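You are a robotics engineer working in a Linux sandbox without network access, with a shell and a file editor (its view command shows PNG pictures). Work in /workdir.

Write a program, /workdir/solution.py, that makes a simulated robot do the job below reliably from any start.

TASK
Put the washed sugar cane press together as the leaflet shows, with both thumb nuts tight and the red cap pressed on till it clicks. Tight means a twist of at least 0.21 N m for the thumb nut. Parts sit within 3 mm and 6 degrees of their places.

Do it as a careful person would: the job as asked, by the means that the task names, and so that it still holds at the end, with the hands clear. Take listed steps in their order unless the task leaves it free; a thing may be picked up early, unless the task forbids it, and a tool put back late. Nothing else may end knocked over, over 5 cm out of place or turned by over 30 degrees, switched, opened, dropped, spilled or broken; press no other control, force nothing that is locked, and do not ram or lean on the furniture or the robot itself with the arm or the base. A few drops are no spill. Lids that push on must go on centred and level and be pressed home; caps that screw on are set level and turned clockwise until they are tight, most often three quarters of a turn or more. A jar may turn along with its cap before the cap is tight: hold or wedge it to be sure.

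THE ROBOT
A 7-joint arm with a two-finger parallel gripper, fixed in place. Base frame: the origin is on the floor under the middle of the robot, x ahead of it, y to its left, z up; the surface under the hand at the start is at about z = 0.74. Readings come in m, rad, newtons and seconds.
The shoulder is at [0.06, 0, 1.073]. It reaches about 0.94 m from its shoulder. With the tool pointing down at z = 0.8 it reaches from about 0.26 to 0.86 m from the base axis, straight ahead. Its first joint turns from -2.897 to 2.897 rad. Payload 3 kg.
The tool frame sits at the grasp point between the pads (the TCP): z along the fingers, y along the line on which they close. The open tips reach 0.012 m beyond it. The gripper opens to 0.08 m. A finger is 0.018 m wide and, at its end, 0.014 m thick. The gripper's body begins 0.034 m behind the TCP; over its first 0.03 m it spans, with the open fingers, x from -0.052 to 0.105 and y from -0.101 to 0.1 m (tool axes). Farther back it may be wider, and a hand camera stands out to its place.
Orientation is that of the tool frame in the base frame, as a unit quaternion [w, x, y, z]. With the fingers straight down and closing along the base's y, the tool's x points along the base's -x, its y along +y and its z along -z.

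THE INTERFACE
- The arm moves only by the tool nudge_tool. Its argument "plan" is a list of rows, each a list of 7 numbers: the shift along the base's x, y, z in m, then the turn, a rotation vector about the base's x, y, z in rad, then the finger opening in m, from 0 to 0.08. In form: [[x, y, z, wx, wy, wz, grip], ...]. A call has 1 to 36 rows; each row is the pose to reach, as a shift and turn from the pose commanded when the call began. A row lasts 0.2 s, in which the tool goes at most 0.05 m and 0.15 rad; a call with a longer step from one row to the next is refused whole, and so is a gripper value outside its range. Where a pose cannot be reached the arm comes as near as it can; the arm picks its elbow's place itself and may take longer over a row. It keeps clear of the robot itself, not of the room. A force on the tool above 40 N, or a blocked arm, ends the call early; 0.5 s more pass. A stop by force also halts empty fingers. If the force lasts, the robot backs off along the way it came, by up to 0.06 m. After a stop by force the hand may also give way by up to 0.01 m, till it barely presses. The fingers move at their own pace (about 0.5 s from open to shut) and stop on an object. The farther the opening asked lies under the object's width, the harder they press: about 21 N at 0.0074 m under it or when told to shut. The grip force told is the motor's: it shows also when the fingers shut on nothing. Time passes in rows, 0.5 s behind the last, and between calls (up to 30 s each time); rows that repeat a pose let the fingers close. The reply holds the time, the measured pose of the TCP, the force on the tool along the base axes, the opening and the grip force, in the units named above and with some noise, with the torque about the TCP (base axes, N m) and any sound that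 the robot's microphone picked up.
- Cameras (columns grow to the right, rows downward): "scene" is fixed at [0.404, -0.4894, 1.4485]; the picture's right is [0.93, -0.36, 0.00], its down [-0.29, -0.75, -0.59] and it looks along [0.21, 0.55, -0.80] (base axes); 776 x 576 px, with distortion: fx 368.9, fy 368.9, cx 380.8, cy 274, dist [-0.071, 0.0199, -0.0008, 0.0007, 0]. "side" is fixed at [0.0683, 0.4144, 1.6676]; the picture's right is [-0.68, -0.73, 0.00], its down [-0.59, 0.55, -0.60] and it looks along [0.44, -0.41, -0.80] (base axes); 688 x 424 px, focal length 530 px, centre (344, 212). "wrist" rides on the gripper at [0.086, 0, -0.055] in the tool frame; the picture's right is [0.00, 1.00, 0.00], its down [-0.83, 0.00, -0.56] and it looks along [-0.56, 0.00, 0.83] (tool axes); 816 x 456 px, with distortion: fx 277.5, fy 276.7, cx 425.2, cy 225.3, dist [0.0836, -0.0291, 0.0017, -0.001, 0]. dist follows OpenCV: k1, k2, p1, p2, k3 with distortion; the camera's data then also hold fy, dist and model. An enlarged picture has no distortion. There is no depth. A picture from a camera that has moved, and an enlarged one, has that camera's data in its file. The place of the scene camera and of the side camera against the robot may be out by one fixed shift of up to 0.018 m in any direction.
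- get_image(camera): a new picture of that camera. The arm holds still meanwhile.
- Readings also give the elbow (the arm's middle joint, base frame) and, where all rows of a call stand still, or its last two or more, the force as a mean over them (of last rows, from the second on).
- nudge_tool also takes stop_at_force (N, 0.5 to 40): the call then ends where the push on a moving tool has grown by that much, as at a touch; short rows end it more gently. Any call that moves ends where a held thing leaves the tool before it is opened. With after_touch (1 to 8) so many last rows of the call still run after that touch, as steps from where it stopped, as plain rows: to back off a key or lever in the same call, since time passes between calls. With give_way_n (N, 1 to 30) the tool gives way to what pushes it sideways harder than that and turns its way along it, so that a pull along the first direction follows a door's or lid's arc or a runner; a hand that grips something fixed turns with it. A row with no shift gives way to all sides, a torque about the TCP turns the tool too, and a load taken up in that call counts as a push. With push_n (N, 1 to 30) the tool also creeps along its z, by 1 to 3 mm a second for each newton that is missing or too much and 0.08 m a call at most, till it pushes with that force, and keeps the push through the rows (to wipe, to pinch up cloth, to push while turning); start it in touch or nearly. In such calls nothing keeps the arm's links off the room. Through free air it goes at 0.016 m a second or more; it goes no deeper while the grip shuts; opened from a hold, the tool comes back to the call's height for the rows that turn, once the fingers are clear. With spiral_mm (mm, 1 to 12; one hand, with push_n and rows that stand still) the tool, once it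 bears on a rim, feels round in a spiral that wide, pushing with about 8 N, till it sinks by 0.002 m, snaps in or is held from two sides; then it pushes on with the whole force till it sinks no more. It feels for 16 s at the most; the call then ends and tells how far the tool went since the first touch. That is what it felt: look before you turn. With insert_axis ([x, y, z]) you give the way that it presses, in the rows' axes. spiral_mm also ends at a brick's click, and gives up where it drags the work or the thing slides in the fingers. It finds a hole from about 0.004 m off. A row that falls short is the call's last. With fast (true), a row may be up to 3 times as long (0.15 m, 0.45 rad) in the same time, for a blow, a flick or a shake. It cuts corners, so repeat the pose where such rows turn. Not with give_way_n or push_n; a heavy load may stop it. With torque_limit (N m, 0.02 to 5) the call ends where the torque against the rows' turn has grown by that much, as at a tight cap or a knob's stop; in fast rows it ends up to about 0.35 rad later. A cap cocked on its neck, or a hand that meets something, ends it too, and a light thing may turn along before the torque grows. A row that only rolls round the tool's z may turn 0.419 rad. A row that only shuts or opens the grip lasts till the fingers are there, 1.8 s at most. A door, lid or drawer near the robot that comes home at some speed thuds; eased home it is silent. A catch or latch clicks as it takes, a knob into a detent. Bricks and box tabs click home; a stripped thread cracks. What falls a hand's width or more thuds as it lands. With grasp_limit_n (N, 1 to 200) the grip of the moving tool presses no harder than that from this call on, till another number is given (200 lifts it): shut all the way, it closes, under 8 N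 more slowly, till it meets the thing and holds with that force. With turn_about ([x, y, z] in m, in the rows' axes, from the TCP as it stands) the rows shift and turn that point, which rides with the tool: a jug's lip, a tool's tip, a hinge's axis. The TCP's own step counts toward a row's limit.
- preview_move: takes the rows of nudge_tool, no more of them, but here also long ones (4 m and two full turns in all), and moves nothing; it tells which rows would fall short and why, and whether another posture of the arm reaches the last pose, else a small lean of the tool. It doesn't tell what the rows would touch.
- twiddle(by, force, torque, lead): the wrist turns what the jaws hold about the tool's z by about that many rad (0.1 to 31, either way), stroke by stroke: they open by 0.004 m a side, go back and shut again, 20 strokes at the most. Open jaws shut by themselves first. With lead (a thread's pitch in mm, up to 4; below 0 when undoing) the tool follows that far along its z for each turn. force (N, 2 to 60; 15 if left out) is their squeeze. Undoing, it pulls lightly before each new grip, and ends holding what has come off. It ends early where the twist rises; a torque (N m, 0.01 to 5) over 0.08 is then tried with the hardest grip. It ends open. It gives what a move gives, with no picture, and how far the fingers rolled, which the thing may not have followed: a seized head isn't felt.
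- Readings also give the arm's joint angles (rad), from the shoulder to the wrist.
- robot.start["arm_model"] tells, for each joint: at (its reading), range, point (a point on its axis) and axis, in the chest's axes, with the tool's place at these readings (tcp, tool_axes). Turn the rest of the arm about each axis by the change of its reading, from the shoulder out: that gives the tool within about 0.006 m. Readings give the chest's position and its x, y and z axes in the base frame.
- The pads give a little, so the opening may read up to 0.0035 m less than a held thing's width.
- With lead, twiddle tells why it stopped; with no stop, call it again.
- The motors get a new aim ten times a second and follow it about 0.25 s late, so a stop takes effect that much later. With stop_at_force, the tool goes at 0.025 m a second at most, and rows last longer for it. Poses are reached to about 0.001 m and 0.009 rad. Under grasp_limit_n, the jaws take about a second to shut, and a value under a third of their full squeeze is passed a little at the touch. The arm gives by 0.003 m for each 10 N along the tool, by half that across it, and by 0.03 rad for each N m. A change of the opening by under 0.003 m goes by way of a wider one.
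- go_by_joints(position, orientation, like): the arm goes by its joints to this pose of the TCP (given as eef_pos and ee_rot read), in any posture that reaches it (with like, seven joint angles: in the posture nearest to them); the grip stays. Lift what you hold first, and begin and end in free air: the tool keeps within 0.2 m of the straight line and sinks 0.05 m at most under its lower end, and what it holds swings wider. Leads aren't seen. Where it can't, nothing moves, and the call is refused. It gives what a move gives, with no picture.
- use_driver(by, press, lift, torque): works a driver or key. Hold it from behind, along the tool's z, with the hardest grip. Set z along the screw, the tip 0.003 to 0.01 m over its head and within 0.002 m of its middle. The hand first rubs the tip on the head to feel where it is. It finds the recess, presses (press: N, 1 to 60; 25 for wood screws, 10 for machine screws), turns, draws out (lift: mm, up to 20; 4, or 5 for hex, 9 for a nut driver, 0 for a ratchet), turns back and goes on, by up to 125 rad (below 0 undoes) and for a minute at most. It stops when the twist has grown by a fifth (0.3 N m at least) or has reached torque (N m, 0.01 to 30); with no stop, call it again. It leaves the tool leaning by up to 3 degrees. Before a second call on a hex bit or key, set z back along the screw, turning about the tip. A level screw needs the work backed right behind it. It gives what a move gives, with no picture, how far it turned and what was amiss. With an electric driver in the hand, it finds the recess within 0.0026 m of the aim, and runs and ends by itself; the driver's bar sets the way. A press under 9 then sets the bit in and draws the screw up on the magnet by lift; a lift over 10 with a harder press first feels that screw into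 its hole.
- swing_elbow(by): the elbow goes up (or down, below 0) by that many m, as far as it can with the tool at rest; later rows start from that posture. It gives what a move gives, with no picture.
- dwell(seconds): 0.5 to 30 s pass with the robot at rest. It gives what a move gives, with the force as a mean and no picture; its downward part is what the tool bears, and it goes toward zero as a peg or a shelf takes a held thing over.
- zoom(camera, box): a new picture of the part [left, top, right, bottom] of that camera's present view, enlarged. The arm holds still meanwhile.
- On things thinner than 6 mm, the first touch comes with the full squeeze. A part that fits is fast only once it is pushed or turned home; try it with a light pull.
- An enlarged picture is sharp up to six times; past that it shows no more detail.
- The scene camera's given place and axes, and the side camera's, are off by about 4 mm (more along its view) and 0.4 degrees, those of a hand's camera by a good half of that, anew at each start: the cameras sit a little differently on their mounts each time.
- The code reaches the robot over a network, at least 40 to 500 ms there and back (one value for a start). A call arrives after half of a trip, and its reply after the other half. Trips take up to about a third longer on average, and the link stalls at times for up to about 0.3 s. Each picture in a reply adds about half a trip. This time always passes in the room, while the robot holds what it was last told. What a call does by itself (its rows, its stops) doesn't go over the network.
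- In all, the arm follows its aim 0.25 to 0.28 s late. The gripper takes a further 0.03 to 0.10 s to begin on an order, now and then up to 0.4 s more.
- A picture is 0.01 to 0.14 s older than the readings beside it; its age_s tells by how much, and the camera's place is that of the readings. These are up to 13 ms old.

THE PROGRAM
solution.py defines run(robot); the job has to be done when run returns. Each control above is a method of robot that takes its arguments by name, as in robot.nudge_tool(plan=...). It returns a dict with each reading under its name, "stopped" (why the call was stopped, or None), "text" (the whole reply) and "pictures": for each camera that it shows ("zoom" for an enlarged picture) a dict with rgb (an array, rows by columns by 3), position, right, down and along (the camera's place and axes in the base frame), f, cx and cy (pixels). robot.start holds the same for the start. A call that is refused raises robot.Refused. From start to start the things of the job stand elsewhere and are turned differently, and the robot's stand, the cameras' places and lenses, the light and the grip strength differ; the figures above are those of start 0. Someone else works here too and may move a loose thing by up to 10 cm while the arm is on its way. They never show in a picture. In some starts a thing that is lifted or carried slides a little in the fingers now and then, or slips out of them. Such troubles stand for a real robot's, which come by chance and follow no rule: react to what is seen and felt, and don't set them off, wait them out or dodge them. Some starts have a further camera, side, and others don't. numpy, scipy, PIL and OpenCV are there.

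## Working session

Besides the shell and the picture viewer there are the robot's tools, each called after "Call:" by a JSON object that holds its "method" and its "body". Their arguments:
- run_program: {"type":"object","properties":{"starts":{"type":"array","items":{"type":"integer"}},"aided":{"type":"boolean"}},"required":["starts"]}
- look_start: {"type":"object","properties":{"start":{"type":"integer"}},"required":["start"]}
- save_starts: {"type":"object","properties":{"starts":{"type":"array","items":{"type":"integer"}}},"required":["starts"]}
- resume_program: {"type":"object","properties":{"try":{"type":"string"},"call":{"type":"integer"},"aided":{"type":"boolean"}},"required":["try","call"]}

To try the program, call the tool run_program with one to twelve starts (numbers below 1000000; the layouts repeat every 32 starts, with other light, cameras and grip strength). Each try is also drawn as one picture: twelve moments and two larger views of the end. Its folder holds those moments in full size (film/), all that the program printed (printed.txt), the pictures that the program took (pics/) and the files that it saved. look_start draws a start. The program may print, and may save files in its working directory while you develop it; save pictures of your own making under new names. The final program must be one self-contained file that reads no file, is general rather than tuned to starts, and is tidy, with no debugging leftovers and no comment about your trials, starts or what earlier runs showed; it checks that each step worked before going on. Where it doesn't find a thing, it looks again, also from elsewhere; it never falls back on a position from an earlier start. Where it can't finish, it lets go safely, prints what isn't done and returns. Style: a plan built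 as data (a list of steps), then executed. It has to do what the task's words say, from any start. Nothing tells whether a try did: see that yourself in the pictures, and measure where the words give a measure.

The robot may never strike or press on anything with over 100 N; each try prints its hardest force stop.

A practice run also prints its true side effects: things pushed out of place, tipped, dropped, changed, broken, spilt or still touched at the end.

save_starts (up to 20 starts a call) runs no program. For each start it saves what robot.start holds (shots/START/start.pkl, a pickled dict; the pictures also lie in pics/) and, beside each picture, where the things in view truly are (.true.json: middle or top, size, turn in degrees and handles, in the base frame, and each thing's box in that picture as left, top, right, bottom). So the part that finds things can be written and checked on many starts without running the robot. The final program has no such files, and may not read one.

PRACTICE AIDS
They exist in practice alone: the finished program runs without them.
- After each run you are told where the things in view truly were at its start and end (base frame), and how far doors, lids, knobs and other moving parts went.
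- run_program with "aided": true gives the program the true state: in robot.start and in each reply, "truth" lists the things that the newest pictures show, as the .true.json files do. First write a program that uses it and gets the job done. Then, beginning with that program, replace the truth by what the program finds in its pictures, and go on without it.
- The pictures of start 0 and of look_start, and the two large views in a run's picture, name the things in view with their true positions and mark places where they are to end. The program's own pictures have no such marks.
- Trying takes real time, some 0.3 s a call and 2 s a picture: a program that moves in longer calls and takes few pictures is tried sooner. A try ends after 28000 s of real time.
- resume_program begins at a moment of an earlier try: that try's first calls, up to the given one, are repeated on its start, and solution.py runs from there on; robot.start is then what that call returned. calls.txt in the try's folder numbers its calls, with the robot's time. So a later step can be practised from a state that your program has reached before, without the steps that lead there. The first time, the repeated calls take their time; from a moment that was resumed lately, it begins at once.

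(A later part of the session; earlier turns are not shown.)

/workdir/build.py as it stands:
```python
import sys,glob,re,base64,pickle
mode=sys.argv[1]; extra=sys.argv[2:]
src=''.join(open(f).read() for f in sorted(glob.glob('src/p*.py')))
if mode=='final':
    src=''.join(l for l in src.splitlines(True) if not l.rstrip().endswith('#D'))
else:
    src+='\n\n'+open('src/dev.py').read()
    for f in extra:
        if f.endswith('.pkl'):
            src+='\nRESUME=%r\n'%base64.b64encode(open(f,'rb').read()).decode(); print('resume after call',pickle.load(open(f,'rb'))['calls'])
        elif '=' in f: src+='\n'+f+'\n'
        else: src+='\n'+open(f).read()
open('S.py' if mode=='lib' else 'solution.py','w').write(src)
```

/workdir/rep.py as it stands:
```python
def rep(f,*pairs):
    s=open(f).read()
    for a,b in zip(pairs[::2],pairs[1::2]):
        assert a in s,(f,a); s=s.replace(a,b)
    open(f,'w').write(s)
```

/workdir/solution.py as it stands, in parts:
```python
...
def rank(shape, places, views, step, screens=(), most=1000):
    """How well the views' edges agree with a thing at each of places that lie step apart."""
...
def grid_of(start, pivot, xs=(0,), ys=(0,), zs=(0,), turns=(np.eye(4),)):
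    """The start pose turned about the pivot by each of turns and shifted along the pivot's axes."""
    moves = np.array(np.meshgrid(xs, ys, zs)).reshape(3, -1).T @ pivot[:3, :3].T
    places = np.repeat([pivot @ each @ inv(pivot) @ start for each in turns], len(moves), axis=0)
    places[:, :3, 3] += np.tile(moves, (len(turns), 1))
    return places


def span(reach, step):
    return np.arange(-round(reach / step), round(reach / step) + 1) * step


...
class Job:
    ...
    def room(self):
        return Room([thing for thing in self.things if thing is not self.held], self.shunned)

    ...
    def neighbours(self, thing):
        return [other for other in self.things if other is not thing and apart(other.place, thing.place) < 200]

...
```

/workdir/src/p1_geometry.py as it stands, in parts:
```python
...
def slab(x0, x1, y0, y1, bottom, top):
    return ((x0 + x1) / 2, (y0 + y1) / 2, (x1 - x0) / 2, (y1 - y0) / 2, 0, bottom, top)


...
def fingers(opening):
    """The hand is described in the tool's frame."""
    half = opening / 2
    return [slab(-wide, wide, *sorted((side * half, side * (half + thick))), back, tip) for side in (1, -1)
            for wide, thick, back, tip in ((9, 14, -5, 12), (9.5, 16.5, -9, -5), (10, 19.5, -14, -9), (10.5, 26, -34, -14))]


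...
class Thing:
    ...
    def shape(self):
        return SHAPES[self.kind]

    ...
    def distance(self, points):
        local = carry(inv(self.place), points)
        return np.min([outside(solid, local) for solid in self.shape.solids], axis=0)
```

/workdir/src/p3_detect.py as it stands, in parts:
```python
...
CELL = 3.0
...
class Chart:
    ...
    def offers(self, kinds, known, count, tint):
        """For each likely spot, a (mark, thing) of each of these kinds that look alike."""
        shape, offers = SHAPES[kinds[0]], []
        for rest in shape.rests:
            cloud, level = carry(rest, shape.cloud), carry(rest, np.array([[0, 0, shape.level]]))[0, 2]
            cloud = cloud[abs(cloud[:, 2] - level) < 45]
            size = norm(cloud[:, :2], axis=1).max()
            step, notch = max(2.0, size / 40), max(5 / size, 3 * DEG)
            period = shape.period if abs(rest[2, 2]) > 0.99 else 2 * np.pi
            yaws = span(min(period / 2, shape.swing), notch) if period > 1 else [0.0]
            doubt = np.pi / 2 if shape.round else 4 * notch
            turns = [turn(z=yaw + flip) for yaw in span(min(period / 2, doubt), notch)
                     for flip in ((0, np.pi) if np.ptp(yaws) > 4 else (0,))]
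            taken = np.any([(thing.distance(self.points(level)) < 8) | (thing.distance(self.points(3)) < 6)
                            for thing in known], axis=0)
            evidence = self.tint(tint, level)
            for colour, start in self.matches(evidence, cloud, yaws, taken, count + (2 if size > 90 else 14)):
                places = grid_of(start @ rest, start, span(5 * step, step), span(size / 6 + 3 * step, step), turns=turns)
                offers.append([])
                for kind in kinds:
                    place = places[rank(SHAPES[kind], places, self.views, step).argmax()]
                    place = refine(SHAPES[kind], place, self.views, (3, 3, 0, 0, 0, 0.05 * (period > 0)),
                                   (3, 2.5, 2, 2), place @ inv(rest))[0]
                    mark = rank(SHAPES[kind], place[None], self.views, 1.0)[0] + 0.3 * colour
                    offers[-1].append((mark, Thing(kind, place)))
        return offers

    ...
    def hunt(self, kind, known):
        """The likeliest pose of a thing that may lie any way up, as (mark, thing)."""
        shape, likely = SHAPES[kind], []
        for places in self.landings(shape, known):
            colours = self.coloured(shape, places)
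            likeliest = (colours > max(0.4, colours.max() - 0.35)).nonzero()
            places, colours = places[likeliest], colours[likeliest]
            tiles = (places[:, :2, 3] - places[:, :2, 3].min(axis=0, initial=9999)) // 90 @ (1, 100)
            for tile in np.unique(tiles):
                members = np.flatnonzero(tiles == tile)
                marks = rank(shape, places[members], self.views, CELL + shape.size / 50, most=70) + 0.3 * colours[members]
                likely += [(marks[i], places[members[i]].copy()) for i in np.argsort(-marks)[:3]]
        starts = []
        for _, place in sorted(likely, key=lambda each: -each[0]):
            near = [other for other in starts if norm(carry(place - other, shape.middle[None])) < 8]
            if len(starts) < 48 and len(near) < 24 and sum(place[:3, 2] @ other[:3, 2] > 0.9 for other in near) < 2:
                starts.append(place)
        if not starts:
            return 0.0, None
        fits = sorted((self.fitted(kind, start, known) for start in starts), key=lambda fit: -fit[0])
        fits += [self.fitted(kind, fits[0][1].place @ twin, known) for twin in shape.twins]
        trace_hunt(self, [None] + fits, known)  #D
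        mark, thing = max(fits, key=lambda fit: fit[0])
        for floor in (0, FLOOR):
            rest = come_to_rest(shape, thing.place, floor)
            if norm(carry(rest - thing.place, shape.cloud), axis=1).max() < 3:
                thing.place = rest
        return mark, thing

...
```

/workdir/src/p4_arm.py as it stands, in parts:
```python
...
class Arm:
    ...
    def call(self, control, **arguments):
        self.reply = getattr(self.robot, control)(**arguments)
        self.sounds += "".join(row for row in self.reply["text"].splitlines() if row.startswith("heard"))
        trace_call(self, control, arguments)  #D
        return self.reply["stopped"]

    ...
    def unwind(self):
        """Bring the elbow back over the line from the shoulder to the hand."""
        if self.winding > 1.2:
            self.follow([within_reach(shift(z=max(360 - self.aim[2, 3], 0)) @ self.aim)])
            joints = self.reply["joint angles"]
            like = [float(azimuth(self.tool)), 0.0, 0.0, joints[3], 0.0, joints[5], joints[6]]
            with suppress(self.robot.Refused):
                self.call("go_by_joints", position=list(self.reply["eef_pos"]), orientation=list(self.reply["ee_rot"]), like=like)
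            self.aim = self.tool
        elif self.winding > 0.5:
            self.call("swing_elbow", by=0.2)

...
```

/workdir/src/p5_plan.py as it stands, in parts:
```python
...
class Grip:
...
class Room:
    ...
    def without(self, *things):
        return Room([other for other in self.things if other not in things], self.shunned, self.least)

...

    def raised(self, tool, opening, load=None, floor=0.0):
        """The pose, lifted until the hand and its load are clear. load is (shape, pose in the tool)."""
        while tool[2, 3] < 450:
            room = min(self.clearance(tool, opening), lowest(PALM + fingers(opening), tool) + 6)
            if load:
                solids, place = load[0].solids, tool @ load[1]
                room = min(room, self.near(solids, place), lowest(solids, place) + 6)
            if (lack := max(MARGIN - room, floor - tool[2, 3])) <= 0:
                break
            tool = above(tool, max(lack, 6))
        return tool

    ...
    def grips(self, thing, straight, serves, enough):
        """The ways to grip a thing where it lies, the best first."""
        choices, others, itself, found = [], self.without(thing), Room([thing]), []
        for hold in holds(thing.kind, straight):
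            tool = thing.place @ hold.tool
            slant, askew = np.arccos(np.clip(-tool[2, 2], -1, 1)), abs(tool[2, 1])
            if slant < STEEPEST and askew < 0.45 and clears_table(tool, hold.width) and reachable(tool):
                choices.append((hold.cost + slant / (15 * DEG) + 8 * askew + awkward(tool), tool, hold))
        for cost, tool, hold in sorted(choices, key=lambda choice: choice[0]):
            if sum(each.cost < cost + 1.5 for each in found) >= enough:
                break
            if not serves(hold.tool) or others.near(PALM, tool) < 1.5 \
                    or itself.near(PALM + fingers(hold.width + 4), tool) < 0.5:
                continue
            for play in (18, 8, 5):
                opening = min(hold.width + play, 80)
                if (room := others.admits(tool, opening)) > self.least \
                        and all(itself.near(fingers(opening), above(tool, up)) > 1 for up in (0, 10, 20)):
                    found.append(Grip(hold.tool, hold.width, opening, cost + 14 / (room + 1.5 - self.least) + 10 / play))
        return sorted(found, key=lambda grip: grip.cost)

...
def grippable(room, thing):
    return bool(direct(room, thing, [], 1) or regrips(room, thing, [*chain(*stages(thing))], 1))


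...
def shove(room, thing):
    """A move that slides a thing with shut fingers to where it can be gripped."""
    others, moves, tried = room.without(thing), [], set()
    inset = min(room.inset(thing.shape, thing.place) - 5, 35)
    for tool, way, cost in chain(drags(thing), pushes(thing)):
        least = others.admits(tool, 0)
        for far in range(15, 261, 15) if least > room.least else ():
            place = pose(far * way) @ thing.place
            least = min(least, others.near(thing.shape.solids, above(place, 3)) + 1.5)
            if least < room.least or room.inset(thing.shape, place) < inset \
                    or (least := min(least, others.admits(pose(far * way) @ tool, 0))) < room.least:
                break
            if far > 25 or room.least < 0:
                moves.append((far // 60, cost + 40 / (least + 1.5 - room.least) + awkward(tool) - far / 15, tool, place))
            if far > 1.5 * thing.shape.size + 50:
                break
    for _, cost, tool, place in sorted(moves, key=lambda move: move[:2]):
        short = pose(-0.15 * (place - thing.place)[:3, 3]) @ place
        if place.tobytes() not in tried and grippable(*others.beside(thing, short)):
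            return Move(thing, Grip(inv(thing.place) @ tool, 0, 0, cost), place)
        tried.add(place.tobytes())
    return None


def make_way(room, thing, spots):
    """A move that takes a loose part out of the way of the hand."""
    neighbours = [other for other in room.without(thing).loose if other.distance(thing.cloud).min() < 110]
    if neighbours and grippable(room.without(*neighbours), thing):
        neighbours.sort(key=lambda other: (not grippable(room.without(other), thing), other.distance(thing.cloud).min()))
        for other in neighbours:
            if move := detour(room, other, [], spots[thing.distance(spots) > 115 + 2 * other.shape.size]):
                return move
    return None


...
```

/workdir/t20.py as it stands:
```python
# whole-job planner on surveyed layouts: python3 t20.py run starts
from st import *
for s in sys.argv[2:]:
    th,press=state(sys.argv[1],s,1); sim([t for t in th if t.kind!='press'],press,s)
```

```bash
cd /workdir && python3 - <<'E'
from rep import rep
rep('src/p1_geometry.py',
'''    return [slab(-wide, wide, *sorted((side * half, side * (half + thick))), back, tip) for side in (1, -1)
            for wide, thick, back, tip in ((9, 14, -5, 12), (9.5, 16.5, -9, -5), (10, 19.5, -14, -9), (10.5, 26, -34, -14))]
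''','''    sections = (9, 14, -5, 12), (9.5, 16.5, -9, -5), (10, 19.5, -14, -9), (10.5, 26, -34, -14)
    return [slab(-wide, wide, *sorted((side * half, side * (half + thick))), back, tip)
            for side in (1, -1) for wide, thick, back, tip in sections]
''')
rep('src/p3_detect.py',
'''                places = grid_of(start @ rest, start, span(5 * step, step), span(size / 6 + 3 * step, step), turns=turns)
''','''                places = grid_of(start @ rest, start, span(5 * step, step), span(size / 6 + 3 * step, step),
                                 turns=turns)
''',
'''                marks = rank(shape, places[members], self.views, CELL + shape.size / 50, most=70) + 0.3 * colours[members]
''','''                marks = rank(shape, places[members], self.views, CELL + shape.size / 50, most=70)
                marks += 0.3 * colours[members]
''')
rep('src/p4_arm.py',
'''                self.call("go_by_joints", position=list(self.reply["eef_pos"]), orientation=list(self.reply["ee_rot"]), like=like)
''','''                self.call("go_by_joints", position=list(self.reply["eef_pos"]),
                          orientation=list(self.reply["ee_rot"]), like=like)
''')
rep('src/p5_plan.py',
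'''            close = (z > solid[5] - nearest) & (z < solid[6] + nearest) \\
                & (abs(x - solid[0]) < solid[2] + solid[4] + nearest) & (abs(y - solid[1]) < solid[3] + solid[4] + nearest)
''','''            close = ((z > solid[5] - nearest) & (z < solid[6] + nearest)
                     & (abs(x - solid[0]) < solid[2] + solid[4] + nearest)
                     & (abs(y - solid[1]) < solid[3] + solid[4] + nearest))
''',
'''                    found.append(Grip(hold.tool, hold.width, opening, cost + 14 / (room + 1.5 - self.least) + 10 / play))
''','''                    found.append(Grip(hold.tool, hold.width, opening, cost + 14 * self.squeeze(room) + 10 / play))
''',
'''    def raised(self, tool''','''    def squeeze(self, clearance):
        """A cost that grows as a clearance shrinks to the least one."""
        return 1 / (clearance + 1.5 - self.least)

    def raised(self, tool''',
'''cost + 40 / (least + 1.5 - room.least) + awkward''','''cost + 40 * room.squeeze(least) + awkward''',
'''        neighbours.sort(key=lambda other: (not grippable(room.without(other), thing), other.distance(thing.cloud).min()))
''','''        neighbours.sort(key=lambda other: (not grippable(room.without(other), thing),
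                                           other.distance(thing.cloud).min()))
''')
E
python3 build.py final; awk 'length>120' solution.py; python3 build.py lib; export OMP_NUM_THREADS=1 OPENBLAS_NUM_THREADS=1; (timeout 560 python3 t20.py 023 128 130 131 136 138 139 > tmp/a.txt & timeout 560 python3 t20.py 021 17 22 24 26 27 45 > tmp/b.txt; wait); cat tmp/a.txt tmp/b.txt | cut -c1-420; python3 build.py dev MAXT=12
```

```text
128 t13 BLOCKER nut r435 tilt0>0 lean0,-4>1,-4 z17 c6 t6; short roller r806 tilt90>90 lean-21,-21>-8,28 z32 c5 t2; short roller r693 tilt90>0 lean12,-38>-3,-49 z65 c5 t0
130 t13 BLOCKER nut r471 tilt0>0 lean14,-5>0,-14 z17 c5 t3; BLOCKER crank r455 tilt0>0 lean0,0>0,0 z45 c1 t1
131 t8 BLOCKER gear r695 tilt0>0 lean0,0>0,0 z14 c5 t2; plate tight 5.8 off 30 open 18
136 t10 BLOCKER crank r480 tilt0>0 lean0,0>0,0 z45 c1 t0; BLOCKER gear r704 tilt0>0 lean0,0>0,0 z14 c4 t1; BLOCKER cap r476 tilt0>0 lean2,-4>1,-4 z14 c3 t3; BLOCKER nut r610 tilt0>0 lean0,0>0,0 z14 c2 t1
138 t7 BLOCKER short roller r581 tilt90>90 lean0,0>0,0 z32 c2 t2; short roller r522 tilt90>0 lean39,-1>0,-49 z65 c6 t0
139 t18 BLOCKER plate r634 tilt0>0 lean1,29>-6,29 z19 c-8 t12; BLOCKER short roller r542 tilt90>0 lean-24,38>-11,43 z54 c16 t1
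17 t12 BLOCKER gear r492 tilt0>0 lean1,-9>0,-9 z17 c5 t2
22 t11 BLOCKER nut r589 tilt0>0 lean14,-3>0,-14 z17 c5 t4; plate tight 6.6 off 30 open 18
24 t16 BLOCKER nut r616 tilt0>0 lean37,13>36,15 z27 c11 t9; BLOCKER crank r482 tilt0>0 lean0,0>0,0 z45 c1 t1
26 t14 BLOCKER gear r705 tilt0>0 lean0,0>0,0 z17 c6 t0; BLOCKER nut r626 tilt0>0 lean29,7>28,8 z27 c10 t7; BLOCKER nut r665 tilt0>0 lean4,1>0,-4 z14 c2 t2; plate tight 7.2 off -15 open 5
27 t32 SHOVE 45 bushing r452 tilt0>0 lean0,0>0,0 z34 c4 t21; short roller r821 tilt90>90 lean-13,-26>-29,5 z32 c5 t2; short roller r675 tilt90>0 lean38,-13>-2,-49 z67 c10 t1; long roller r720 tilt90>0 lean-23,-32>-5,-49 z67 c5 t1; BLOCKER gear r619 tilt0>0 lean4,0>1,-4 z14 c2 t0
45 t17 BLOCKER cap r390 tilt0>0 lean1,-9>4,-8 z17 c5 t6; cap tight 8.7 off 0 open 18
```

Call:
{"method": "run_program", "body": {"starts": [140,141,142,143,145,149,150,151,152,154,155,156]}}

```text
start 140: the program ran to its end; ended at 1730 s after 572 calls; force stops 0; side effects: none; picture: runs/024_start140/film.png
truly, at the start (base frame, m): juice strainer middle [0.578, 0.166, 0.751], turned -122.0 degrees; bronze bushing middle [0.651, 0.302, 0.751], turned 172.0 degrees; bronze bushing middle [0.479, 0.21, 0.751], turned -111.0 degrees; bronze bushing middle [0.347, 0.2, 0.751], turned 168.0 degrees; short roller middle [0.402, 0.719, 0.793], turned -126.0 degrees; short roller middle [0.256, 0.444, 0.793], turned -158.0 degrees; long roller middle [0.26, 0.793, 0.762], turned 147.0 degrees; top plate middle [0.133, 0.571, 0.746], turned -23.0 degrees; gear middle [0.734, 0.213, 0.747], turned 27.0 degrees; gear middle [0.42, 0.149, 0.747], turned -8.0 degrees; gear middle [0.873, 0.112, 0.747], turned 82.0 degrees; crank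 middle [0.314, 0.32, 0.771], turned -103.0 degrees; thumb nut middle [0.607, 0.344, 0.746], turned 31.0 degrees; thumb nut middle [0.716, 0.086, 0.746], turned -42.0 degrees; crank cap middle [0.65, 0.193, 0.748], turned -58.0 degrees
truly, at the end (base frame, m): juice strainer middle [0.432, 0.332, 0.792], turned -152.0 degrees; bronze bushing middle [0.467, 0.419, 0.793], turned 41.0 degrees; bronze bushing middle [0.47, 0.371, 0.793], turned -87.0 degrees; bronze bushing middle [0.518, 0.369, 0.793], turned -132.0 degrees; short roller middle [0.518, 0.369, 0.839], turned -99.0 degrees; short roller middle [0.467, 0.419, 0.839], turned -146.0 degrees; long roller middle [0.47, 0.371, 0.849], turned 134.0 degrees; top plate middle [0.481, 0.382, 0.867], turned -45.0 degrees; gear middle [0.468, 0.419, 0.88], turned 96.0 degrees; gear middle [0.471, 0.371, 0.88], turned 74.0 degrees; gear middle [0.518, 0.369, 0.88], turned 24.0 degrees; crank middle [0.458, 0.325, 0.916], turned -106.0 degrees; thumb nut middle [0.418, 0.444, 0.879], turned -91.0 degrees; thumb nut middle [0.543, 0.32, 0.879], turned -87.0 degrees; crank cap middle [0.471, 0.372, 0.91], turned -48.0 degrees; leaflet middle [0.729, 0.513, 0.873], turned -34.0 degrees
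nut: the nut slipped out of the fingers
nut: the nut slipped out of the fingers
crank: the crank slipped out of the fingers
crank: the crank slipped out of the fingers
The press is put together.

start 141: the program ran to its end; ended at 1479 s after 430 calls; force stops 1, the hardest at 40 N; side effects: none; picture: runs/024_start141/film.png
truly, at the start (base frame, m): juice strainer middle [0.356, -0.382, 0.751], turned 43.0 degrees; bronze bushing middle [0.413, -0.129, 0.751], turned 156.0 degrees; bronze bushing middle [0.422, -0.348, 0.751], turned -20.0 degrees; bronze bushing middle [0.369, -0.04, 0.751], turned 153.0 degrees; short roller middle [0.656, 0.073, 0.793], turned -118.0 degrees; short roller middle [0.428, 0.17, 0.793], turned 101.0 degrees; long roller middle [0.638, -0.002, 0.802], turned -30.0 degrees; top plate middle [0.335, 0.122, 0.746], turned -82.0 degrees; gear middle [0.801, -0.291, 0.747], turned -28.0 degrees; gear middle [0.492, -0.231, 0.747], turned 161.0 degrees; gear middle [0.706, -0.236, 0.747], turned -46.0 degrees; crank middle [0.43, 0.377, 0.771], turned -24.0 degrees; thumb nut middle [0.583, -0.204, 0.746], turned -23.0 degrees; thumb nut middle [0.682, -0.124, 0.746], turned 22.0 degrees; crank cap middle [0.443, -0.072, 0.748], turned 159.0 degrees; roller holder middle [0.59, 0.28, 0.75], turned -90.0 degrees
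truly, at the end (base frame, m): juice strainer middle [0.49, -0.02, 0.792], turned 61.0 degrees; bronze bushing middle [0.544, -0.02, 0.793], turned 178.0 degrees; bronze bushing middle [0.577, 0.017, 0.793], turned 129.0 degrees; bronze bushing middle [0.577, -0.056, 0.793], turned -118.0 degrees; short roller middle [0.577, 0.016, 0.839], turned -72.0 degrees; short roller middle [0.577, -0.057, 0.839], turned 97.0 degrees; long roller middle [0.543, -0.02, 0.849], turned -33.0 degrees; top plate middle [0.56, -0.02, 0.867], turned -90.0 degrees; gear middle [0.577, -0.056, 0.88], turned 99.0 degrees; gear middle [0.544, -0.019, 0.88], turned 149.0 degrees; gear middle [0.577, 0.016, 0.88], turned -9.0 degrees; crank middle [0.5, -0.041, 0.916], turned -153.0 degrees; thumb nut middle [0.56, -0.108, 0.879], turned -166.0 degrees; thumb nut middle [0.56, 0.068, 0.879], turned -19.0 degrees; crank cap middle [0.543, -0.019, 0.91], turned 109.0 degrees; leaflet middle [0.834, 0.062, 0.873], turned -91.0 degrees
strainer: the fingers did not close on the strainer
The press is put together.

start 142: the program ran to its end; ended at 1171 s after 372 calls; force stops 0; side effects: none; picture: runs/024_start142/film.png
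truly, at the start (base frame, m): juice strainer middle [0.647, 0.493, 0.751], turned -4.0 degrees; bronze bushing middle [0.482, 0.217, 0.751], turned -32.0 degrees; bronze bushing middle [0.501, 0.312, 0.751], turned 48.0 degrees; bronze bushing middle [0.824, 0.183, 0.751], turned -126.0 degrees; short roller middle [0.57, 0.628, 0.793], turned -96.0 degrees; short roller middle [0.244, 0.454, 0.793], turned 103.0 degrees; long roller middle [0.344, 0.363, 0.802], turned -33.0 degrees; top plate middle [0.24, 0.666, 0.746], turned -45.0 degrees; gear middle [0.662, 0.209, 0.747], turned 98.0 degrees; gear middle [0.571, 0.278, 0.747], turned -16.0 degrees; gear middle [0.852, 0.321, 0.747], turned -73.0 degrees; crank middle [0.189, 0.562, 0.771], turned -63.0 degrees; thumb nut middle [0.631, 0.117, 0.746], turned 114.0 degrees; thumb nut middle [0.699, 0.436, 0.746], turned 109.0 degrees; crank cap middle [0.664, 0.347, 0.748], turned -133.0 degrees
truly, at the end (base frame, m): juice strainer middle [0.467, 0.438, 0.792], turned 36.0 degrees; bronze bushing middle [0.502, 0.525, 0.793], turned 3.0 degrees; bronze bushing middle [0.505, 0.477, 0.793], turned 68.0 degrees; bronze bushing middle [0.553, 0.475, 0.793], turned -24.0 degrees; short roller middle [0.553, 0.475, 0.839], turned -98.0 degrees; short roller middle [0.503, 0.525, 0.839], turned 99.0 degrees; long roller middle [0.505, 0.477, 0.849], turned 14.0 degrees; top plate middle [0.517, 0.489, 0.867], turned -45.0 degrees; gear middle [0.503, 0.525, 0.88], turned 156.0 degrees; gear middle [0.505, 0.477, 0.88], turned 14.0 degrees; gear middle [0.553, 0.475, 0.88], turned 24.0 degrees; crank middle [0.492, 0.431, 0.916], turned -106.0 degrees; thumb nut middle [0.454, 0.55, 0.879], turned 127.0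 degrees; thumb nut middle [0.578, 0.426, 0.879], turned 59.0 degrees; crank cap middle [0.505, 0.477, 0.91], turned -103.0 degrees; leaflet middle [0.677, 0.744, 0.873], turned -45.0 degrees
nut: the fingers did not close on the nut
The press is put together.

start 143: the program ran to its end; ended at 1075 s after 372 calls; force stops 0; side effects: none; picture: runs/024_start143/film.png
truly, at the start (base frame, m): juice strainer middle [0.556, -0.231, 0.751], turned 3.0 degrees; bronze bushing middle [0.728, -0.166, 0.751], turned 100.0 degrees; bronze bushing middle [0.571, -0.33, 0.751], turned -84.0 degrees; bronze bushing middle [0.62, -0.37, 0.751], turned 128.0 degrees; short roller middle [0.442, -0.014, 0.793], turned 24.0 degrees; short roller middle [0.824, 0.213, 0.762], turned 95.0 degrees; long roller middle [0.725, 0.036, 0.802], turned -2.0 degrees; top plate middle [0.566, 0.238, 0.746], turned -81.0 degrees; gear middle [0.51, -0.445, 0.747], turned 80.0 degrees; gear middle [0.742, -0.352, 0.747], turned 49.0 degrees; gear middle [0.43, -0.123, 0.747], turned -157.0 degrees; crank middle [0.451, 0.202, 0.771], turned 132.0 degrees; thumb nut middle [0.367, -0.21, 0.746], turned -179.0 degrees; thumb nut middle [0.558, -0.554, 0.746], turned -121.0 degrees; crank cap middle [0.369, -0.287, 0.748], turned 121.0 degrees
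truly, at the end (base frame, m): juice strainer middle [0.54, -0.07, 0.792], turned -87.0 degrees; bronze bushing middle [0.594, -0.07, 0.793], turned 121.0 degrees; bronze bushing middle [0.626, -0.034, 0.793], turned -13.0 degrees; bronze bushing middle [0.626, -0.106, 0.793], turned -134.0 degrees; short roller middle [0.626, -0.034, 0.839], turned 48.0 degrees; short roller middle [0.626, -0.106, 0.839], turned 132.0 degrees; long roller middle [0.594, -0.07, 0.849], turned 30.0 degrees; top plate middle [0.609, -0.07, 0.867], turned -90.0 degrees; gear middle [0.626, -0.106, 0.88], turned -171.0 degrees; gear middle [0.626, -0.034, 0.88], turned 111.0 degrees; gear middle [0.594, -0.07, 0.88], turned 90.0 degrees; crank middle [0.552, -0.095, 0.916], turned -149.0 degrees; thumb nut middle [0.61, 0.018, 0.879], turned -123.0 degrees; thumb nut middle [0.61, -0.158, 0.879], turned -169.0 degrees; crank cap middle [0.594, -0.07, 0.91], turned 151.0 degrees; leaflet middle [0.908, -0.148, 0.873], turned -93.0 degrees
gear: the fingers did not close on the gear
The press is put together.

start 145: the program crashed; ended at 1748 s after 589 calls; force stops 0; side effects: press nut1 on the floor; picture: runs/024_start145/film.png
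truly, at the start (base frame, m): juice strainer middle [0.548, -0.316, 0.751], turned 6.0 degrees; bronze bushing middle [0.759, -0.494, 0.751], turned 70.0 degrees; bronze bushing middle [0.744, -0.201, 0.751], turned 164.0 degrees; bronze bushing middle [0.459, -0.09, 0.751], turned 12.0 degrees; short roller middle [0.478, -0.021, 0.793], turned 108.0 degrees; short roller middle [0.457, 0.17, 0.793], turned -63.0 degrees; long roller middle [0.844, 0.207, 0.802], turned 118.0 degrees; top plate middle [0.586, 0.226, 0.746], turned -103.0 degrees; gear middle [0.532, -0.14, 0.747], turned 9.0 degrees; gear middle [0.74, -0.417, 0.747], turned -110.0 degrees; gear middle [0.627, -0.395, 0.747], turned -38.0 degrees; crank middle [0.45, 0.307, 0.771], turned -3.0 degrees; thumb nut middle [0.537, -0.466, 0.746], turned 97.0 degrees; thumb nut middle [0.45, -0.166, 0.746], turned -32.0 degrees; crank cap middle [0.475, -0.258, 0.748], turned -68.0 degrees
truly, at the end (base frame, m): juice strainer middle [0.59, -0.069, 0.792], turned 8.0 degrees; bronze bushing middle [0.677, -0.106, 0.793], turned 169.0 degrees; bronze bushing middle [0.644, -0.07, 0.793], turned -144.0 degrees; bronze bushing middle [0.677, -0.034, 0.793], turned 50.0 degrees; short roller middle [0.677, -0.034, 0.839], turned 138.0 degrees; short roller middle [0.677, -0.106, 0.839], turned -74.0 degrees; long roller middle [0.644, -0.07, 0.848], turned 101.0 degrees; top plate middle [0.66, -0.07, 0.867], turned -90.0 degrees; gear middle [0.469, -0.03, 0.747], turned 15.0 degrees; gear middle [0.74, -0.417, 0.747], turned -110.0 degrees; gear middle [0.627, -0.395, 0.747], turned -38.0 degrees; crank middle [0.45, 0.307, 0.771], turned -3.0 degrees; thumb nut middle [0.66, 0.018, 0.879],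 turned 91.0 degrees; thumb nut middle [-0.575, -0.022, 0.014], turned 17.0 degrees; crank cap middle [0.475, -0.258, 0.748], turned -68.0 degrees; paper cup carton middle [0.99, -0.52, 0.825], turned -93.0 degrees
bushing: the fingers did not close on the bushing
nut: the nut did not come tight
nut: no nut was found
nut: no nut was found
nut: no nut was found
nut: no nut was found
nut: no nut was found
nut: no nut was found
nut: no nut was found
nut: no nut was found
nut: no nut was found
nut: no nut was found
nut: no nut was found
too many troubles

start 149: the program ran to its end; ended at 1457 s after 389 calls; force stops 0; side effects: none; picture: runs/024_start149/film.png
truly, at the start (base frame, m): juice strainer middle [0.399, 0.157, 0.751], turned -173.0 degrees; bronze bushing middle [0.731, 0.062, 0.751], turned -64.0 degrees; bronze bushing middle [0.847, 0.167, 0.751], turned 1.0 degrees; bronze bushing middle [0.648, 0.255, 0.751], turned -108.0 degrees; short roller middle [0.105, 0.552, 0.793], turned 45.0 degrees; short roller middle [0.496, 0.543, 0.793], turned -132.0 degrees; long roller middle [0.33, 0.705, 0.802], turned -6.0 degrees; top plate middle [0.216, 0.561, 0.746], turned -48.0 degrees; gear middle [0.597, 0.183, 0.747], turned 14.0 degrees; gear middle [0.648, 0.103, 0.747], turned 145.0 degrees; gear middle [0.549, 0.459, 0.747], turned -96.0 degrees; crank middle [0.207, 0.361, 0.771], turned -155.0 degrees; thumb nut middle [0.463, 0.223, 0.746], turned 64.0 degrees; thumb nut middle [0.352, 0.219, 0.746], turned -132.0 degrees; crank cap middle [0.752, 0.149, 0.748], turned 155.0 degrees
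truly, at the end (base frame, m): juice strainer middle [0.432, 0.333, 0.792], turned 155.0 degrees; bronze bushing middle [0.467, 0.419, 0.793], turned -14.0 degrees; bronze bushing middle [0.518, 0.368, 0.793], turned 117.0 degrees; bronze bushing middle [0.469, 0.371, 0.793], turned -128.0 degrees; short roller middle [0.518, 0.368, 0.839], turned -4.0 degrees; short roller middle [0.467, 0.419, 0.839], turned -112.0 degrees; long roller middle [0.47, 0.371, 0.849], turned 13.0 degrees; top plate middle [0.481, 0.382, 0.867], turned -45.0 degrees; gear middle [0.467, 0.419, 0.88], turned 6.0 degrees; gear middle [0.518, 0.368, 0.88], turned -126.0 degrees; gear middle [0.47, 0.371, 0.88], turned 134.0 degrees; crank middle [0.456, 0.325, 0.916], turned -107.0 degrees; thumb nut middle [0.543, 0.32, 0.879], turned 17.0 degrees; thumb nut middle [0.419, 0.444, 0.879], turned 178.0 degrees; crank cap middle [0.47, 0.371, 0.91], turned 96.0 degrees; leaflet middle [0.646, 0.602, 0.873], turned -42.0 degrees
gear: the fingers did not close on the gear
The press is put together.

start 150: the program ran to its end; ended at 1344 s after 350 calls; force stops 0; side effects: none; picture: runs/024_start150/film.png
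truly, at the start (base frame, m): juice strainer middle [0.629, 0.184, 0.751], turned -153.0 degrees; bronze bushing middle [0.43, 0.238, 0.751], turned 143.0 degrees; bronze bushing middle [0.421, 0.399, 0.751], turned 146.0 degrees; bronze bushing middle [0.475, 0.192, 0.751], turned -56.0 degrees; short roller middle [0.285, 0.84, 0.793], turned 68.0 degrees; short roller middle [0.091, 0.682, 0.793], turned -24.0 degrees; long roller middle [0.033, 0.761, 0.802], turned -135.0 degrees; top plate middle [0.096, 0.561, 0.746], turned -135.0 degrees; gear middle [0.73, 0.232, 0.747], turned 178.0 degrees; gear middle [0.632, 0.37, 0.747], turned 129.0 degrees; gear middle [0.352, 0.206, 0.747], turned -112.0 degrees; crank middle [-0.024, 0.605, 0.771], turned 40.0 degrees; thumb nut middle [0.548, 0.446, 0.746], turned -174.0 degrees; thumb nut middle [0.455, 0.436, 0.746], turned 118.0 degrees; crank cap middle [0.673, 0.292, 0.748], turned -143.0 degrees; leaflet middle [0.572, 0.709, 0.873], turned -45.0 degrees
truly, at the end (base frame, m): juice strainer middle [0.29, 0.473, 0.792], turned -161.0 degrees; bronze bushing middle [0.326, 0.56, 0.793], turned 176.0 degrees; bronze bushing middle [0.328, 0.512, 0.793], turned 112.0 degrees; bronze bushing middle [0.377, 0.51, 0.793], turned 25.0 degrees; short roller middle [0.377, 0.51, 0.839], turned 51.0 degrees; short roller middle [0.326, 0.56, 0.839], turned -27.0 degrees; long roller middle [0.328, 0.512, 0.849], turned -164.0 degrees; top plate middle [0.34, 0.524, 0.867], turned -45.0 degrees; gear middle [0.377, 0.51, 0.88], turned -126.0 degrees; gear middle [0.326, 0.56, 0.88], turned 156.0 degrees; gear middle [0.328, 0.513, 0.88], turned -164.0 degrees; crank middle [0.316, 0.466, 0.916], turned -104.0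 degrees; thumb nut middle [0.277, 0.585, 0.879], turned -159.0 degrees; thumb nut middle [0.402, 0.461, 0.879], turned -12.0 degrees; crank cap middle [0.328, 0.513, 0.91], turned -143.0 degrees; leaflet middle [0.572, 0.709, 0.873], turned -45.0 degrees
The press is put together.

start 151: the program ran to its end; ended at 1111 s after 356 calls; force stops 0; side effects: none; picture: runs/024_start151/film.png
truly, at the start (base frame, m): juice strainer middle [0.672, 0.307, 0.751], turned -38.0 degrees; bronze bushing middle [0.666, 0.114, 0.751], turned 73.0 degrees; bronze bushing middle [0.599, 0.101, 0.751], turned -90.0 degrees; bronze bushing middle [0.553, 0.047, 0.751], turned -21.0 degrees; short roller middle [0.404, 0.719, 0.762], turned 107.0 degrees; short roller middle [0.528, 0.517, 0.793], turned -163.0 degrees; long roller middle [0.42, 0.549, 0.802], turned 79.0 degrees; top plate middle [0.183, 0.492, 0.746], turned -6.0 degrees; gear middle [0.364, 0.238, 0.747], turned -91.0 degrees; gear middle [0.815, 0.137, 0.747], turned 4.0 degrees; gear middle [0.605, 0.262, 0.747], turned -177.0 degrees; crank middle [0.275, 0.331, 0.771], turned -73.0 degrees; thumb nut middle [0.53, 0.43, 0.746], turned -143.0 degrees; thumb nut middle [0.515, 0.154, 0.746], turned 87.0 degrees; crank cap middle [0.636, 0.19, 0.748], turned 17.0 degrees
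truly, at the end (base frame, m): juice strainer middle [0.431, 0.332, 0.792], turned -18.0 degrees; bronze bushing middle [0.467, 0.419, 0.793], turned 132.0 degrees; bronze bushing middle [0.47, 0.37, 0.793], turned -156.0 degrees; bronze bushing middle [0.518, 0.368, 0.793], turned 82.0 degrees; short roller middle [0.518, 0.368, 0.839], turned 171.0 degrees; short roller middle [0.467, 0.419, 0.839], turned -171.0 degrees; long roller middle [0.47, 0.37, 0.848], turned 15.0 degrees; top plate middle [0.481, 0.381, 0.867], turned -45.0 degrees; gear middle [0.467, 0.419, 0.88], turned 6.0 degrees; gear middle [0.518, 0.368, 0.88], turned 114.0 degrees; gear middle [0.47, 0.371, 0.88], turned -165.0 degrees; crank middle [0.458, 0.324, 0.916], turned -104.0 degrees; thumb nut middle [0.418, 0.444, 0.879], turned -98.0 degrees; thumb nut middle [0.543, 0.32, 0.879], turned 151.0 degrees; crank cap middle [0.47, 0.37, 0.91], turned 68.0 degrees; leaflet middle [0.73, 0.539, 0.873], turned -40.0 degrees
The press is put together.

start 152: the program ran to its end; ended at 1329 s after 421 calls; force stops 0; side effects: none; picture: runs/024_start152/film.png
truly, at the start (base frame, m): juice strainer middle [0.606, 0.037, 0.751], turned -42.0 degrees; bronze bushing middle [0.391, 0.316, 0.751], turned 126.0 degrees; bronze bushing middle [0.471, 0.127, 0.751], turned 75.0 degrees; bronze bushing middle [0.691, 0.042, 0.751], turned 167.0 degrees; short roller middle [0.193, 0.627, 0.793], turned 151.0 degrees; short roller middle [0.387, 0.805, 0.793], turned 88.0 degrees; long roller middle [0.585, 0.547, 0.802], turned -179.0 degrees; top plate middle [0.261, 0.469, 0.746], turned -66.0 degrees; gear middle [0.707, 0.223, 0.747], turned 168.0 degrees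; gear middle [0.805, -0.04, 0.747], turned -154.0 degrees; gear middle [0.645, 0.111, 0.747], turned 92.0 degrees; crank middle [0.468, 0.238, 0.771], turned -69.0 degrees; thumb nut middle [0.783, 0.163, 0.746], turned 146.0 degrees; thumb nut middle [0.618, 0.266, 0.746], turned -98.0 degrees; crank cap middle [0.761, 0.039, 0.748], turned 39.0 degrees
truly, at the end (base frame, m): juice strainer middle [0.502, 0.333, 0.792], turned -41.0 degrees; bronze bushing middle [0.54, 0.371, 0.793], turned 172.0 degrees; bronze bushing middle [0.538, 0.419, 0.793], turned 152.0 degrees; bronze bushing middle [0.589, 0.369, 0.793], turned -76.0 degrees; short roller middle [0.538, 0.419, 0.839], turned 153.0 degrees; short roller middle [0.588, 0.369, 0.839], turned 57.0 degrees; long roller middle [0.541, 0.371, 0.849], turned -108.0 degrees; top plate middle [0.552, 0.382, 0.867], turned -45.0 degrees; gear middle [0.541, 0.371, 0.88], turned 14.0 degrees; gear middle [0.589, 0.369, 0.88], turned 114.0 degrees; gear middle [0.537, 0.419, 0.88], turned 156.0 degrees; crank middle [0.527, 0.325, 0.916], turned -107.0 degrees; thumb nut middle [0.614, 0.32, 0.879], turned 104.0 degrees; thumb nut middle [0.489, 0.444, 0.879], turned -20.0 degrees; crank cap middle [0.541, 0.371, 0.91], turned 58.0 degrees; leaflet middle [0.778, 0.562, 0.873], turned -45.0 degrees
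nut: the fingers did not close on the nut
crank: the crank slipped out of the fingers
The press is put together.

start 154: the program ran to its end; ended at 3417 s after 864 calls; force stops 2, the hardest at 40 N; side effects: none; picture: runs/024_start154/film.png
truly, at the start (base frame, m): juice strainer middle [0.705, 0.265, 0.751], turned 9.0 degrees; bronze bushing middle [0.582, 0.109, 0.751], turned -147.0 degrees; bronze bushing middle [0.418, 0.308, 0.751], turned 46.0 degrees; bronze bushing middle [0.607, 0.041, 0.751], turned 55.0 degrees; short roller middle [0.654, 0.446, 0.793], turned 10.0 degrees; short roller middle [0.23, 0.497, 0.793], turned 168.0 degrees; long roller middle [0.333, 0.462, 0.802], turned 178.0 degrees; top plate middle [0.245, 0.609, 0.746], turned 138.0 degrees; gear middle [0.569, 0.487, 0.747], turned 160.0 degrees; gear middle [0.817, 0.087, 0.747], turned 100.0 degrees; gear middle [0.631, 0.23, 0.747], turned 37.0 degrees; crank middle [0.287, 0.363, 0.771], turned -53.0 degrees; thumb nut middle [0.731, 0.176, 0.746], turned 99.0 degrees; thumb nut middle [0.601, 0.319, 0.746], turned -114.0 degrees; crank cap middle [0.521, 0.155, 0.748], turned -71.0 degrees; roller holder middle [0.325, 0.651, 0.75], turned -45.0 degrees
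truly, at the end (base frame, m): juice strainer middle [0.466, 0.368, 0.792], turned -1.0 degrees; bronze bushing middle [0.503, 0.454, 0.793], turned -101.0 degrees; bronze bushing middle [0.505, 0.406, 0.793], turned 76.0 degrees; bronze bushing middle [0.554, 0.403, 0.793], turned 159.0 degrees; short roller middle [0.503, 0.454, 0.839], turned 33.0 degrees; short roller middle [0.553, 0.403, 0.839], turned 146.0 degrees; long roller middle [0.505, 0.406, 0.848], turned 78.0 degrees; top plate middle [0.516, 0.417, 0.867], turned -45.0 degrees; gear middle [0.505, 0.406, 0.88], turned 135.0 degrees; gear middle [0.553, 0.403, 0.88], turned 23.0 degrees; gear middle [0.503, 0.454, 0.88], turned 36.0 degrees; crank middle [0.189, 0.512, 0.752], turned 41.0 degrees; thumb nut middle [0.578, 0.355, 0.879], turned 169.0 degrees; thumb nut middle [0.454, 0.479, 0.879], turned 167.0 degrees; crank cap middle [0.523, 0.114, 0.748], turned -76.0 degrees; leaflet middle [0.72, 0.635, 0.873], turned -46.0 degrees
crank: the crank slipped out of the fingers
crank: the fingers did not close on the crank
crank: the crank is not where it was seen
crank: the fingers did not close on the crank
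crank: the fingers did not close on the crank
crank: the hand finds no way to grip the crank
crank: the fingers did not close on the crank
crank: the hand finds no way to grip the crank
crank: the crank is not where it was seen
crank: the hand finds no way to grip the crank
crank: the hand finds no way to grip the crank
crank: the fingers did not close on the crank
Giving up: the crank could not be fitted. Not done: crank, cap.

start 155: the program ran to its end; ended at 1326 s after 440 calls; force stops 0; side effects: none; picture: runs/024_start155/film.png
truly, at the start (base frame, m): juice strainer middle [0.662, 0.069, 0.751], turned -41.0 degrees; bronze bushing middle [0.352, 0.345, 0.751], turned -24.0 degrees; bronze bushing middle [0.715, 0.357, 0.751], turned 65.0 degrees; bronze bushing middle [0.597, 0.158, 0.751], turned -60.0 degrees; short roller middle [0.092, 0.675, 0.762], turned -38.0 degrees; short roller middle [0.257, 0.492, 0.793], turned -32.0 degrees; long roller middle [0.261, 0.854, 0.762], turned -38.0 degrees; top plate middle [0.225, 0.344, 0.746], turned 150.0 degrees; gear middle [0.473, 0.17, 0.747], turned 62.0 degrees; gear middle [0.783, 0.296, 0.747], turned -145.0 degrees; gear middle [0.554, 0.374, 0.747], turned 28.0 degrees; crank middle [0.105, 0.551, 0.771], turned -129.0 degrees; thumb nut middle [0.398, 0.283, 0.746], turned 116.0 degrees; thumb nut middle [0.518, 0.047, 0.746], turned -21.0 degrees; crank cap middle [0.519, 0.298, 0.748], turned -41.0 degrees
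truly, at the end (base frame, m): juice strainer middle [0.361, 0.403, 0.792], turned -69.0 degrees; bronze bushing middle [0.447, 0.439, 0.793], turned 118.0 degrees; bronze bushing middle [0.399, 0.442, 0.793], turned 64.0 degrees; bronze bushing middle [0.396, 0.49, 0.793], turned -124.0 degrees; short roller middle [0.447, 0.439, 0.839], turned -175.0 degrees; short roller middle [0.397, 0.49, 0.839], turned -82.0 degrees; long roller middle [0.399, 0.443, 0.849], turned -44.0 degrees; top plate middle [0.41, 0.453, 0.867], turned -45.0 degrees; gear middle [0.399, 0.443, 0.88], turned 131.0 degrees; gear middle [0.447, 0.439, 0.88], turned -61.0 degrees; gear middle [0.397, 0.49, 0.88], turned -23.0 degrees; crank middle [0.387, 0.397, 0.916], turned -104.0 degrees; thumb nut middle [0.348, 0.515, 0.879], turned -147.0 degrees; thumb nut middle [0.472, 0.39, 0.879], turned -45.0 degrees; crank cap middle [0.398, 0.443, 0.91], turned -79.0 degrees; leaflet middle [0.591, 0.654, 0.873], turned -55.0 degrees
bushing: the bushing is not where it was seen
The press is put together.

start 156: the program ran to its end; ended at 2139 s after 655 calls; force stops 0; side effects: none; picture: runs/024_start156/film.png
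truly, at the start (base frame, m): juice strainer middle [0.72, 0.268, 0.751], turned 136.0 degrees; bronze bushing middle [0.578, 0.447, 0.751], turned 122.0 degrees; bronze bushing middle [0.49, 0.144, 0.751], turned -99.0 degrees; bronze bushing middle [0.418, 0.195, 0.751], turned 5.0 degrees; short roller middle [0.184, 0.515, 0.793], turned -84.0 degrees; short roller middle [0.451, 0.544, 0.793], turned -52.0 degrees; long roller middle [0.315, 0.474, 0.802], turned -61.0 degrees; top plate middle [0.268, 0.35, 0.746], turned -60.0 degrees; gear middle [0.783, 0.188, 0.747], turned 132.0 degrees; gear middle [0.69, 0.059, 0.747], turned -1.0 degrees; gear middle [0.587, 0.269, 0.747], turned -106.0 degrees; crank middle [0.095, 0.468, 0.771], turned -79.0 degrees; thumb nut middle [0.641, -0.016, 0.746], turned 11.0 degrees; thumb nut middle [0.607, 0.346, 0.746], turned 146.0 degrees; crank cap middle [0.498, 0.22, 0.748], turned 42.0 degrees
truly, at the end (base frame, m): juice strainer middle [0.431, 0.332, 0.792], turned 169.0 degrees; bronze bushing middle [0.47, 0.371, 0.793], turned 166.0 degrees; bronze bushing middle [0.518, 0.368, 0.793], turned 45.0 degrees; bronze bushing middle [0.467, 0.419, 0.793], turned 146.0 degrees; short roller middle [0.517, 0.368, 0.839], turned -124.0 degrees; short roller middle [0.467, 0.419, 0.839], turned -52.0 degrees; long roller middle [0.47, 0.371, 0.849], turned -44.0 degrees; top plate middle [0.481, 0.382, 0.867], turned -45.0 degrees; gear middle [0.467, 0.419, 0.88], turned -174.0 degrees; gear middle [0.518, 0.368, 0.88], turned -66.0 degrees; gear middle [0.471, 0.371, 0.88], turned -164.0 degrees; crank middle [0.459, 0.324, 0.916], turned -104.0 degrees; thumb nut middle [0.543, 0.32, 0.879], turned -46.0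 degrees; thumb nut middle [0.419, 0.444, 0.879], turned -74.0 degrees; crank cap middle [0.471, 0.371, 0.91], turned 52.0 degrees; leaflet middle [0.708, 0.58, 0.873], turned -47.0 degrees
strainer: the fingers did not close on the strainer
bushing: the bushing slipped out of the fingers
bushing: the bushing slipped out of the fingers
short roller: the gear slipped out of the fingers
short roller: the short roller slipped out of the fingers
The press is put together.
```

```bash
cd /workdir; ls; wc -l src/*.py; cat lg.sh; ls runs | tail -20
```

```text
S.py
__pycache__
a.py
build.py
d1.py
drops.py
e1.py
fitlib.py
fitpics.py
fits.py
holds.py
lay.py
lg.sh
lib0.py
m1.py
m2.py
m3.py
pic.py
pics
plot.py
q.py
rep.py
runs
scen_drag.py
scen_drop.py
scen_slip.py
sheet.py
shots
solution.py
src
src_bak_s4
src_bak_s6
src_bak_s7
src_bak_s8
src_bak_s9
st.py
start0
summ.py
t1.py
t10.py
t11.py
t12.py
t13.py
t14.py
t15.py
t16.py
t17.py
t18.py
t19.py
t2.py
t20.py
t21.py
t22.py
t23.py
t24.py
t3.py
t4.py
t5.py
t6.py
t7.py
t8.py
t9.py
tmp
    69 src/dev.py
   369 src/p1_geometry.py
   211 src/p2_vision.py
   232 src/p3_detect.py
   180 src/p4_arm.py
   341 src/p5_plan.py
   612 src/p6_job.py
  2014 total
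#!/bin/bash
# lg.sh run_start from_pattern to_pattern : log without plain moves
awk "/$2/,/$3/" runs/$1/log.txt | grep -v "skew" | grep -v "^   #.* nu [0-9]* (.*q[-0-9.,]* $" | grep -v " sw by" | cut -c1-${4:-200}
023_start132
023_start133
023_start134
023_start135
023_start136
023_start137
023_start138
023_start139
024_start140
024_start141
024_start142
024_start143
024_start145
024_start149
024_start150
024_start151
024_start152
024_start154
024_start155
024_start156
```

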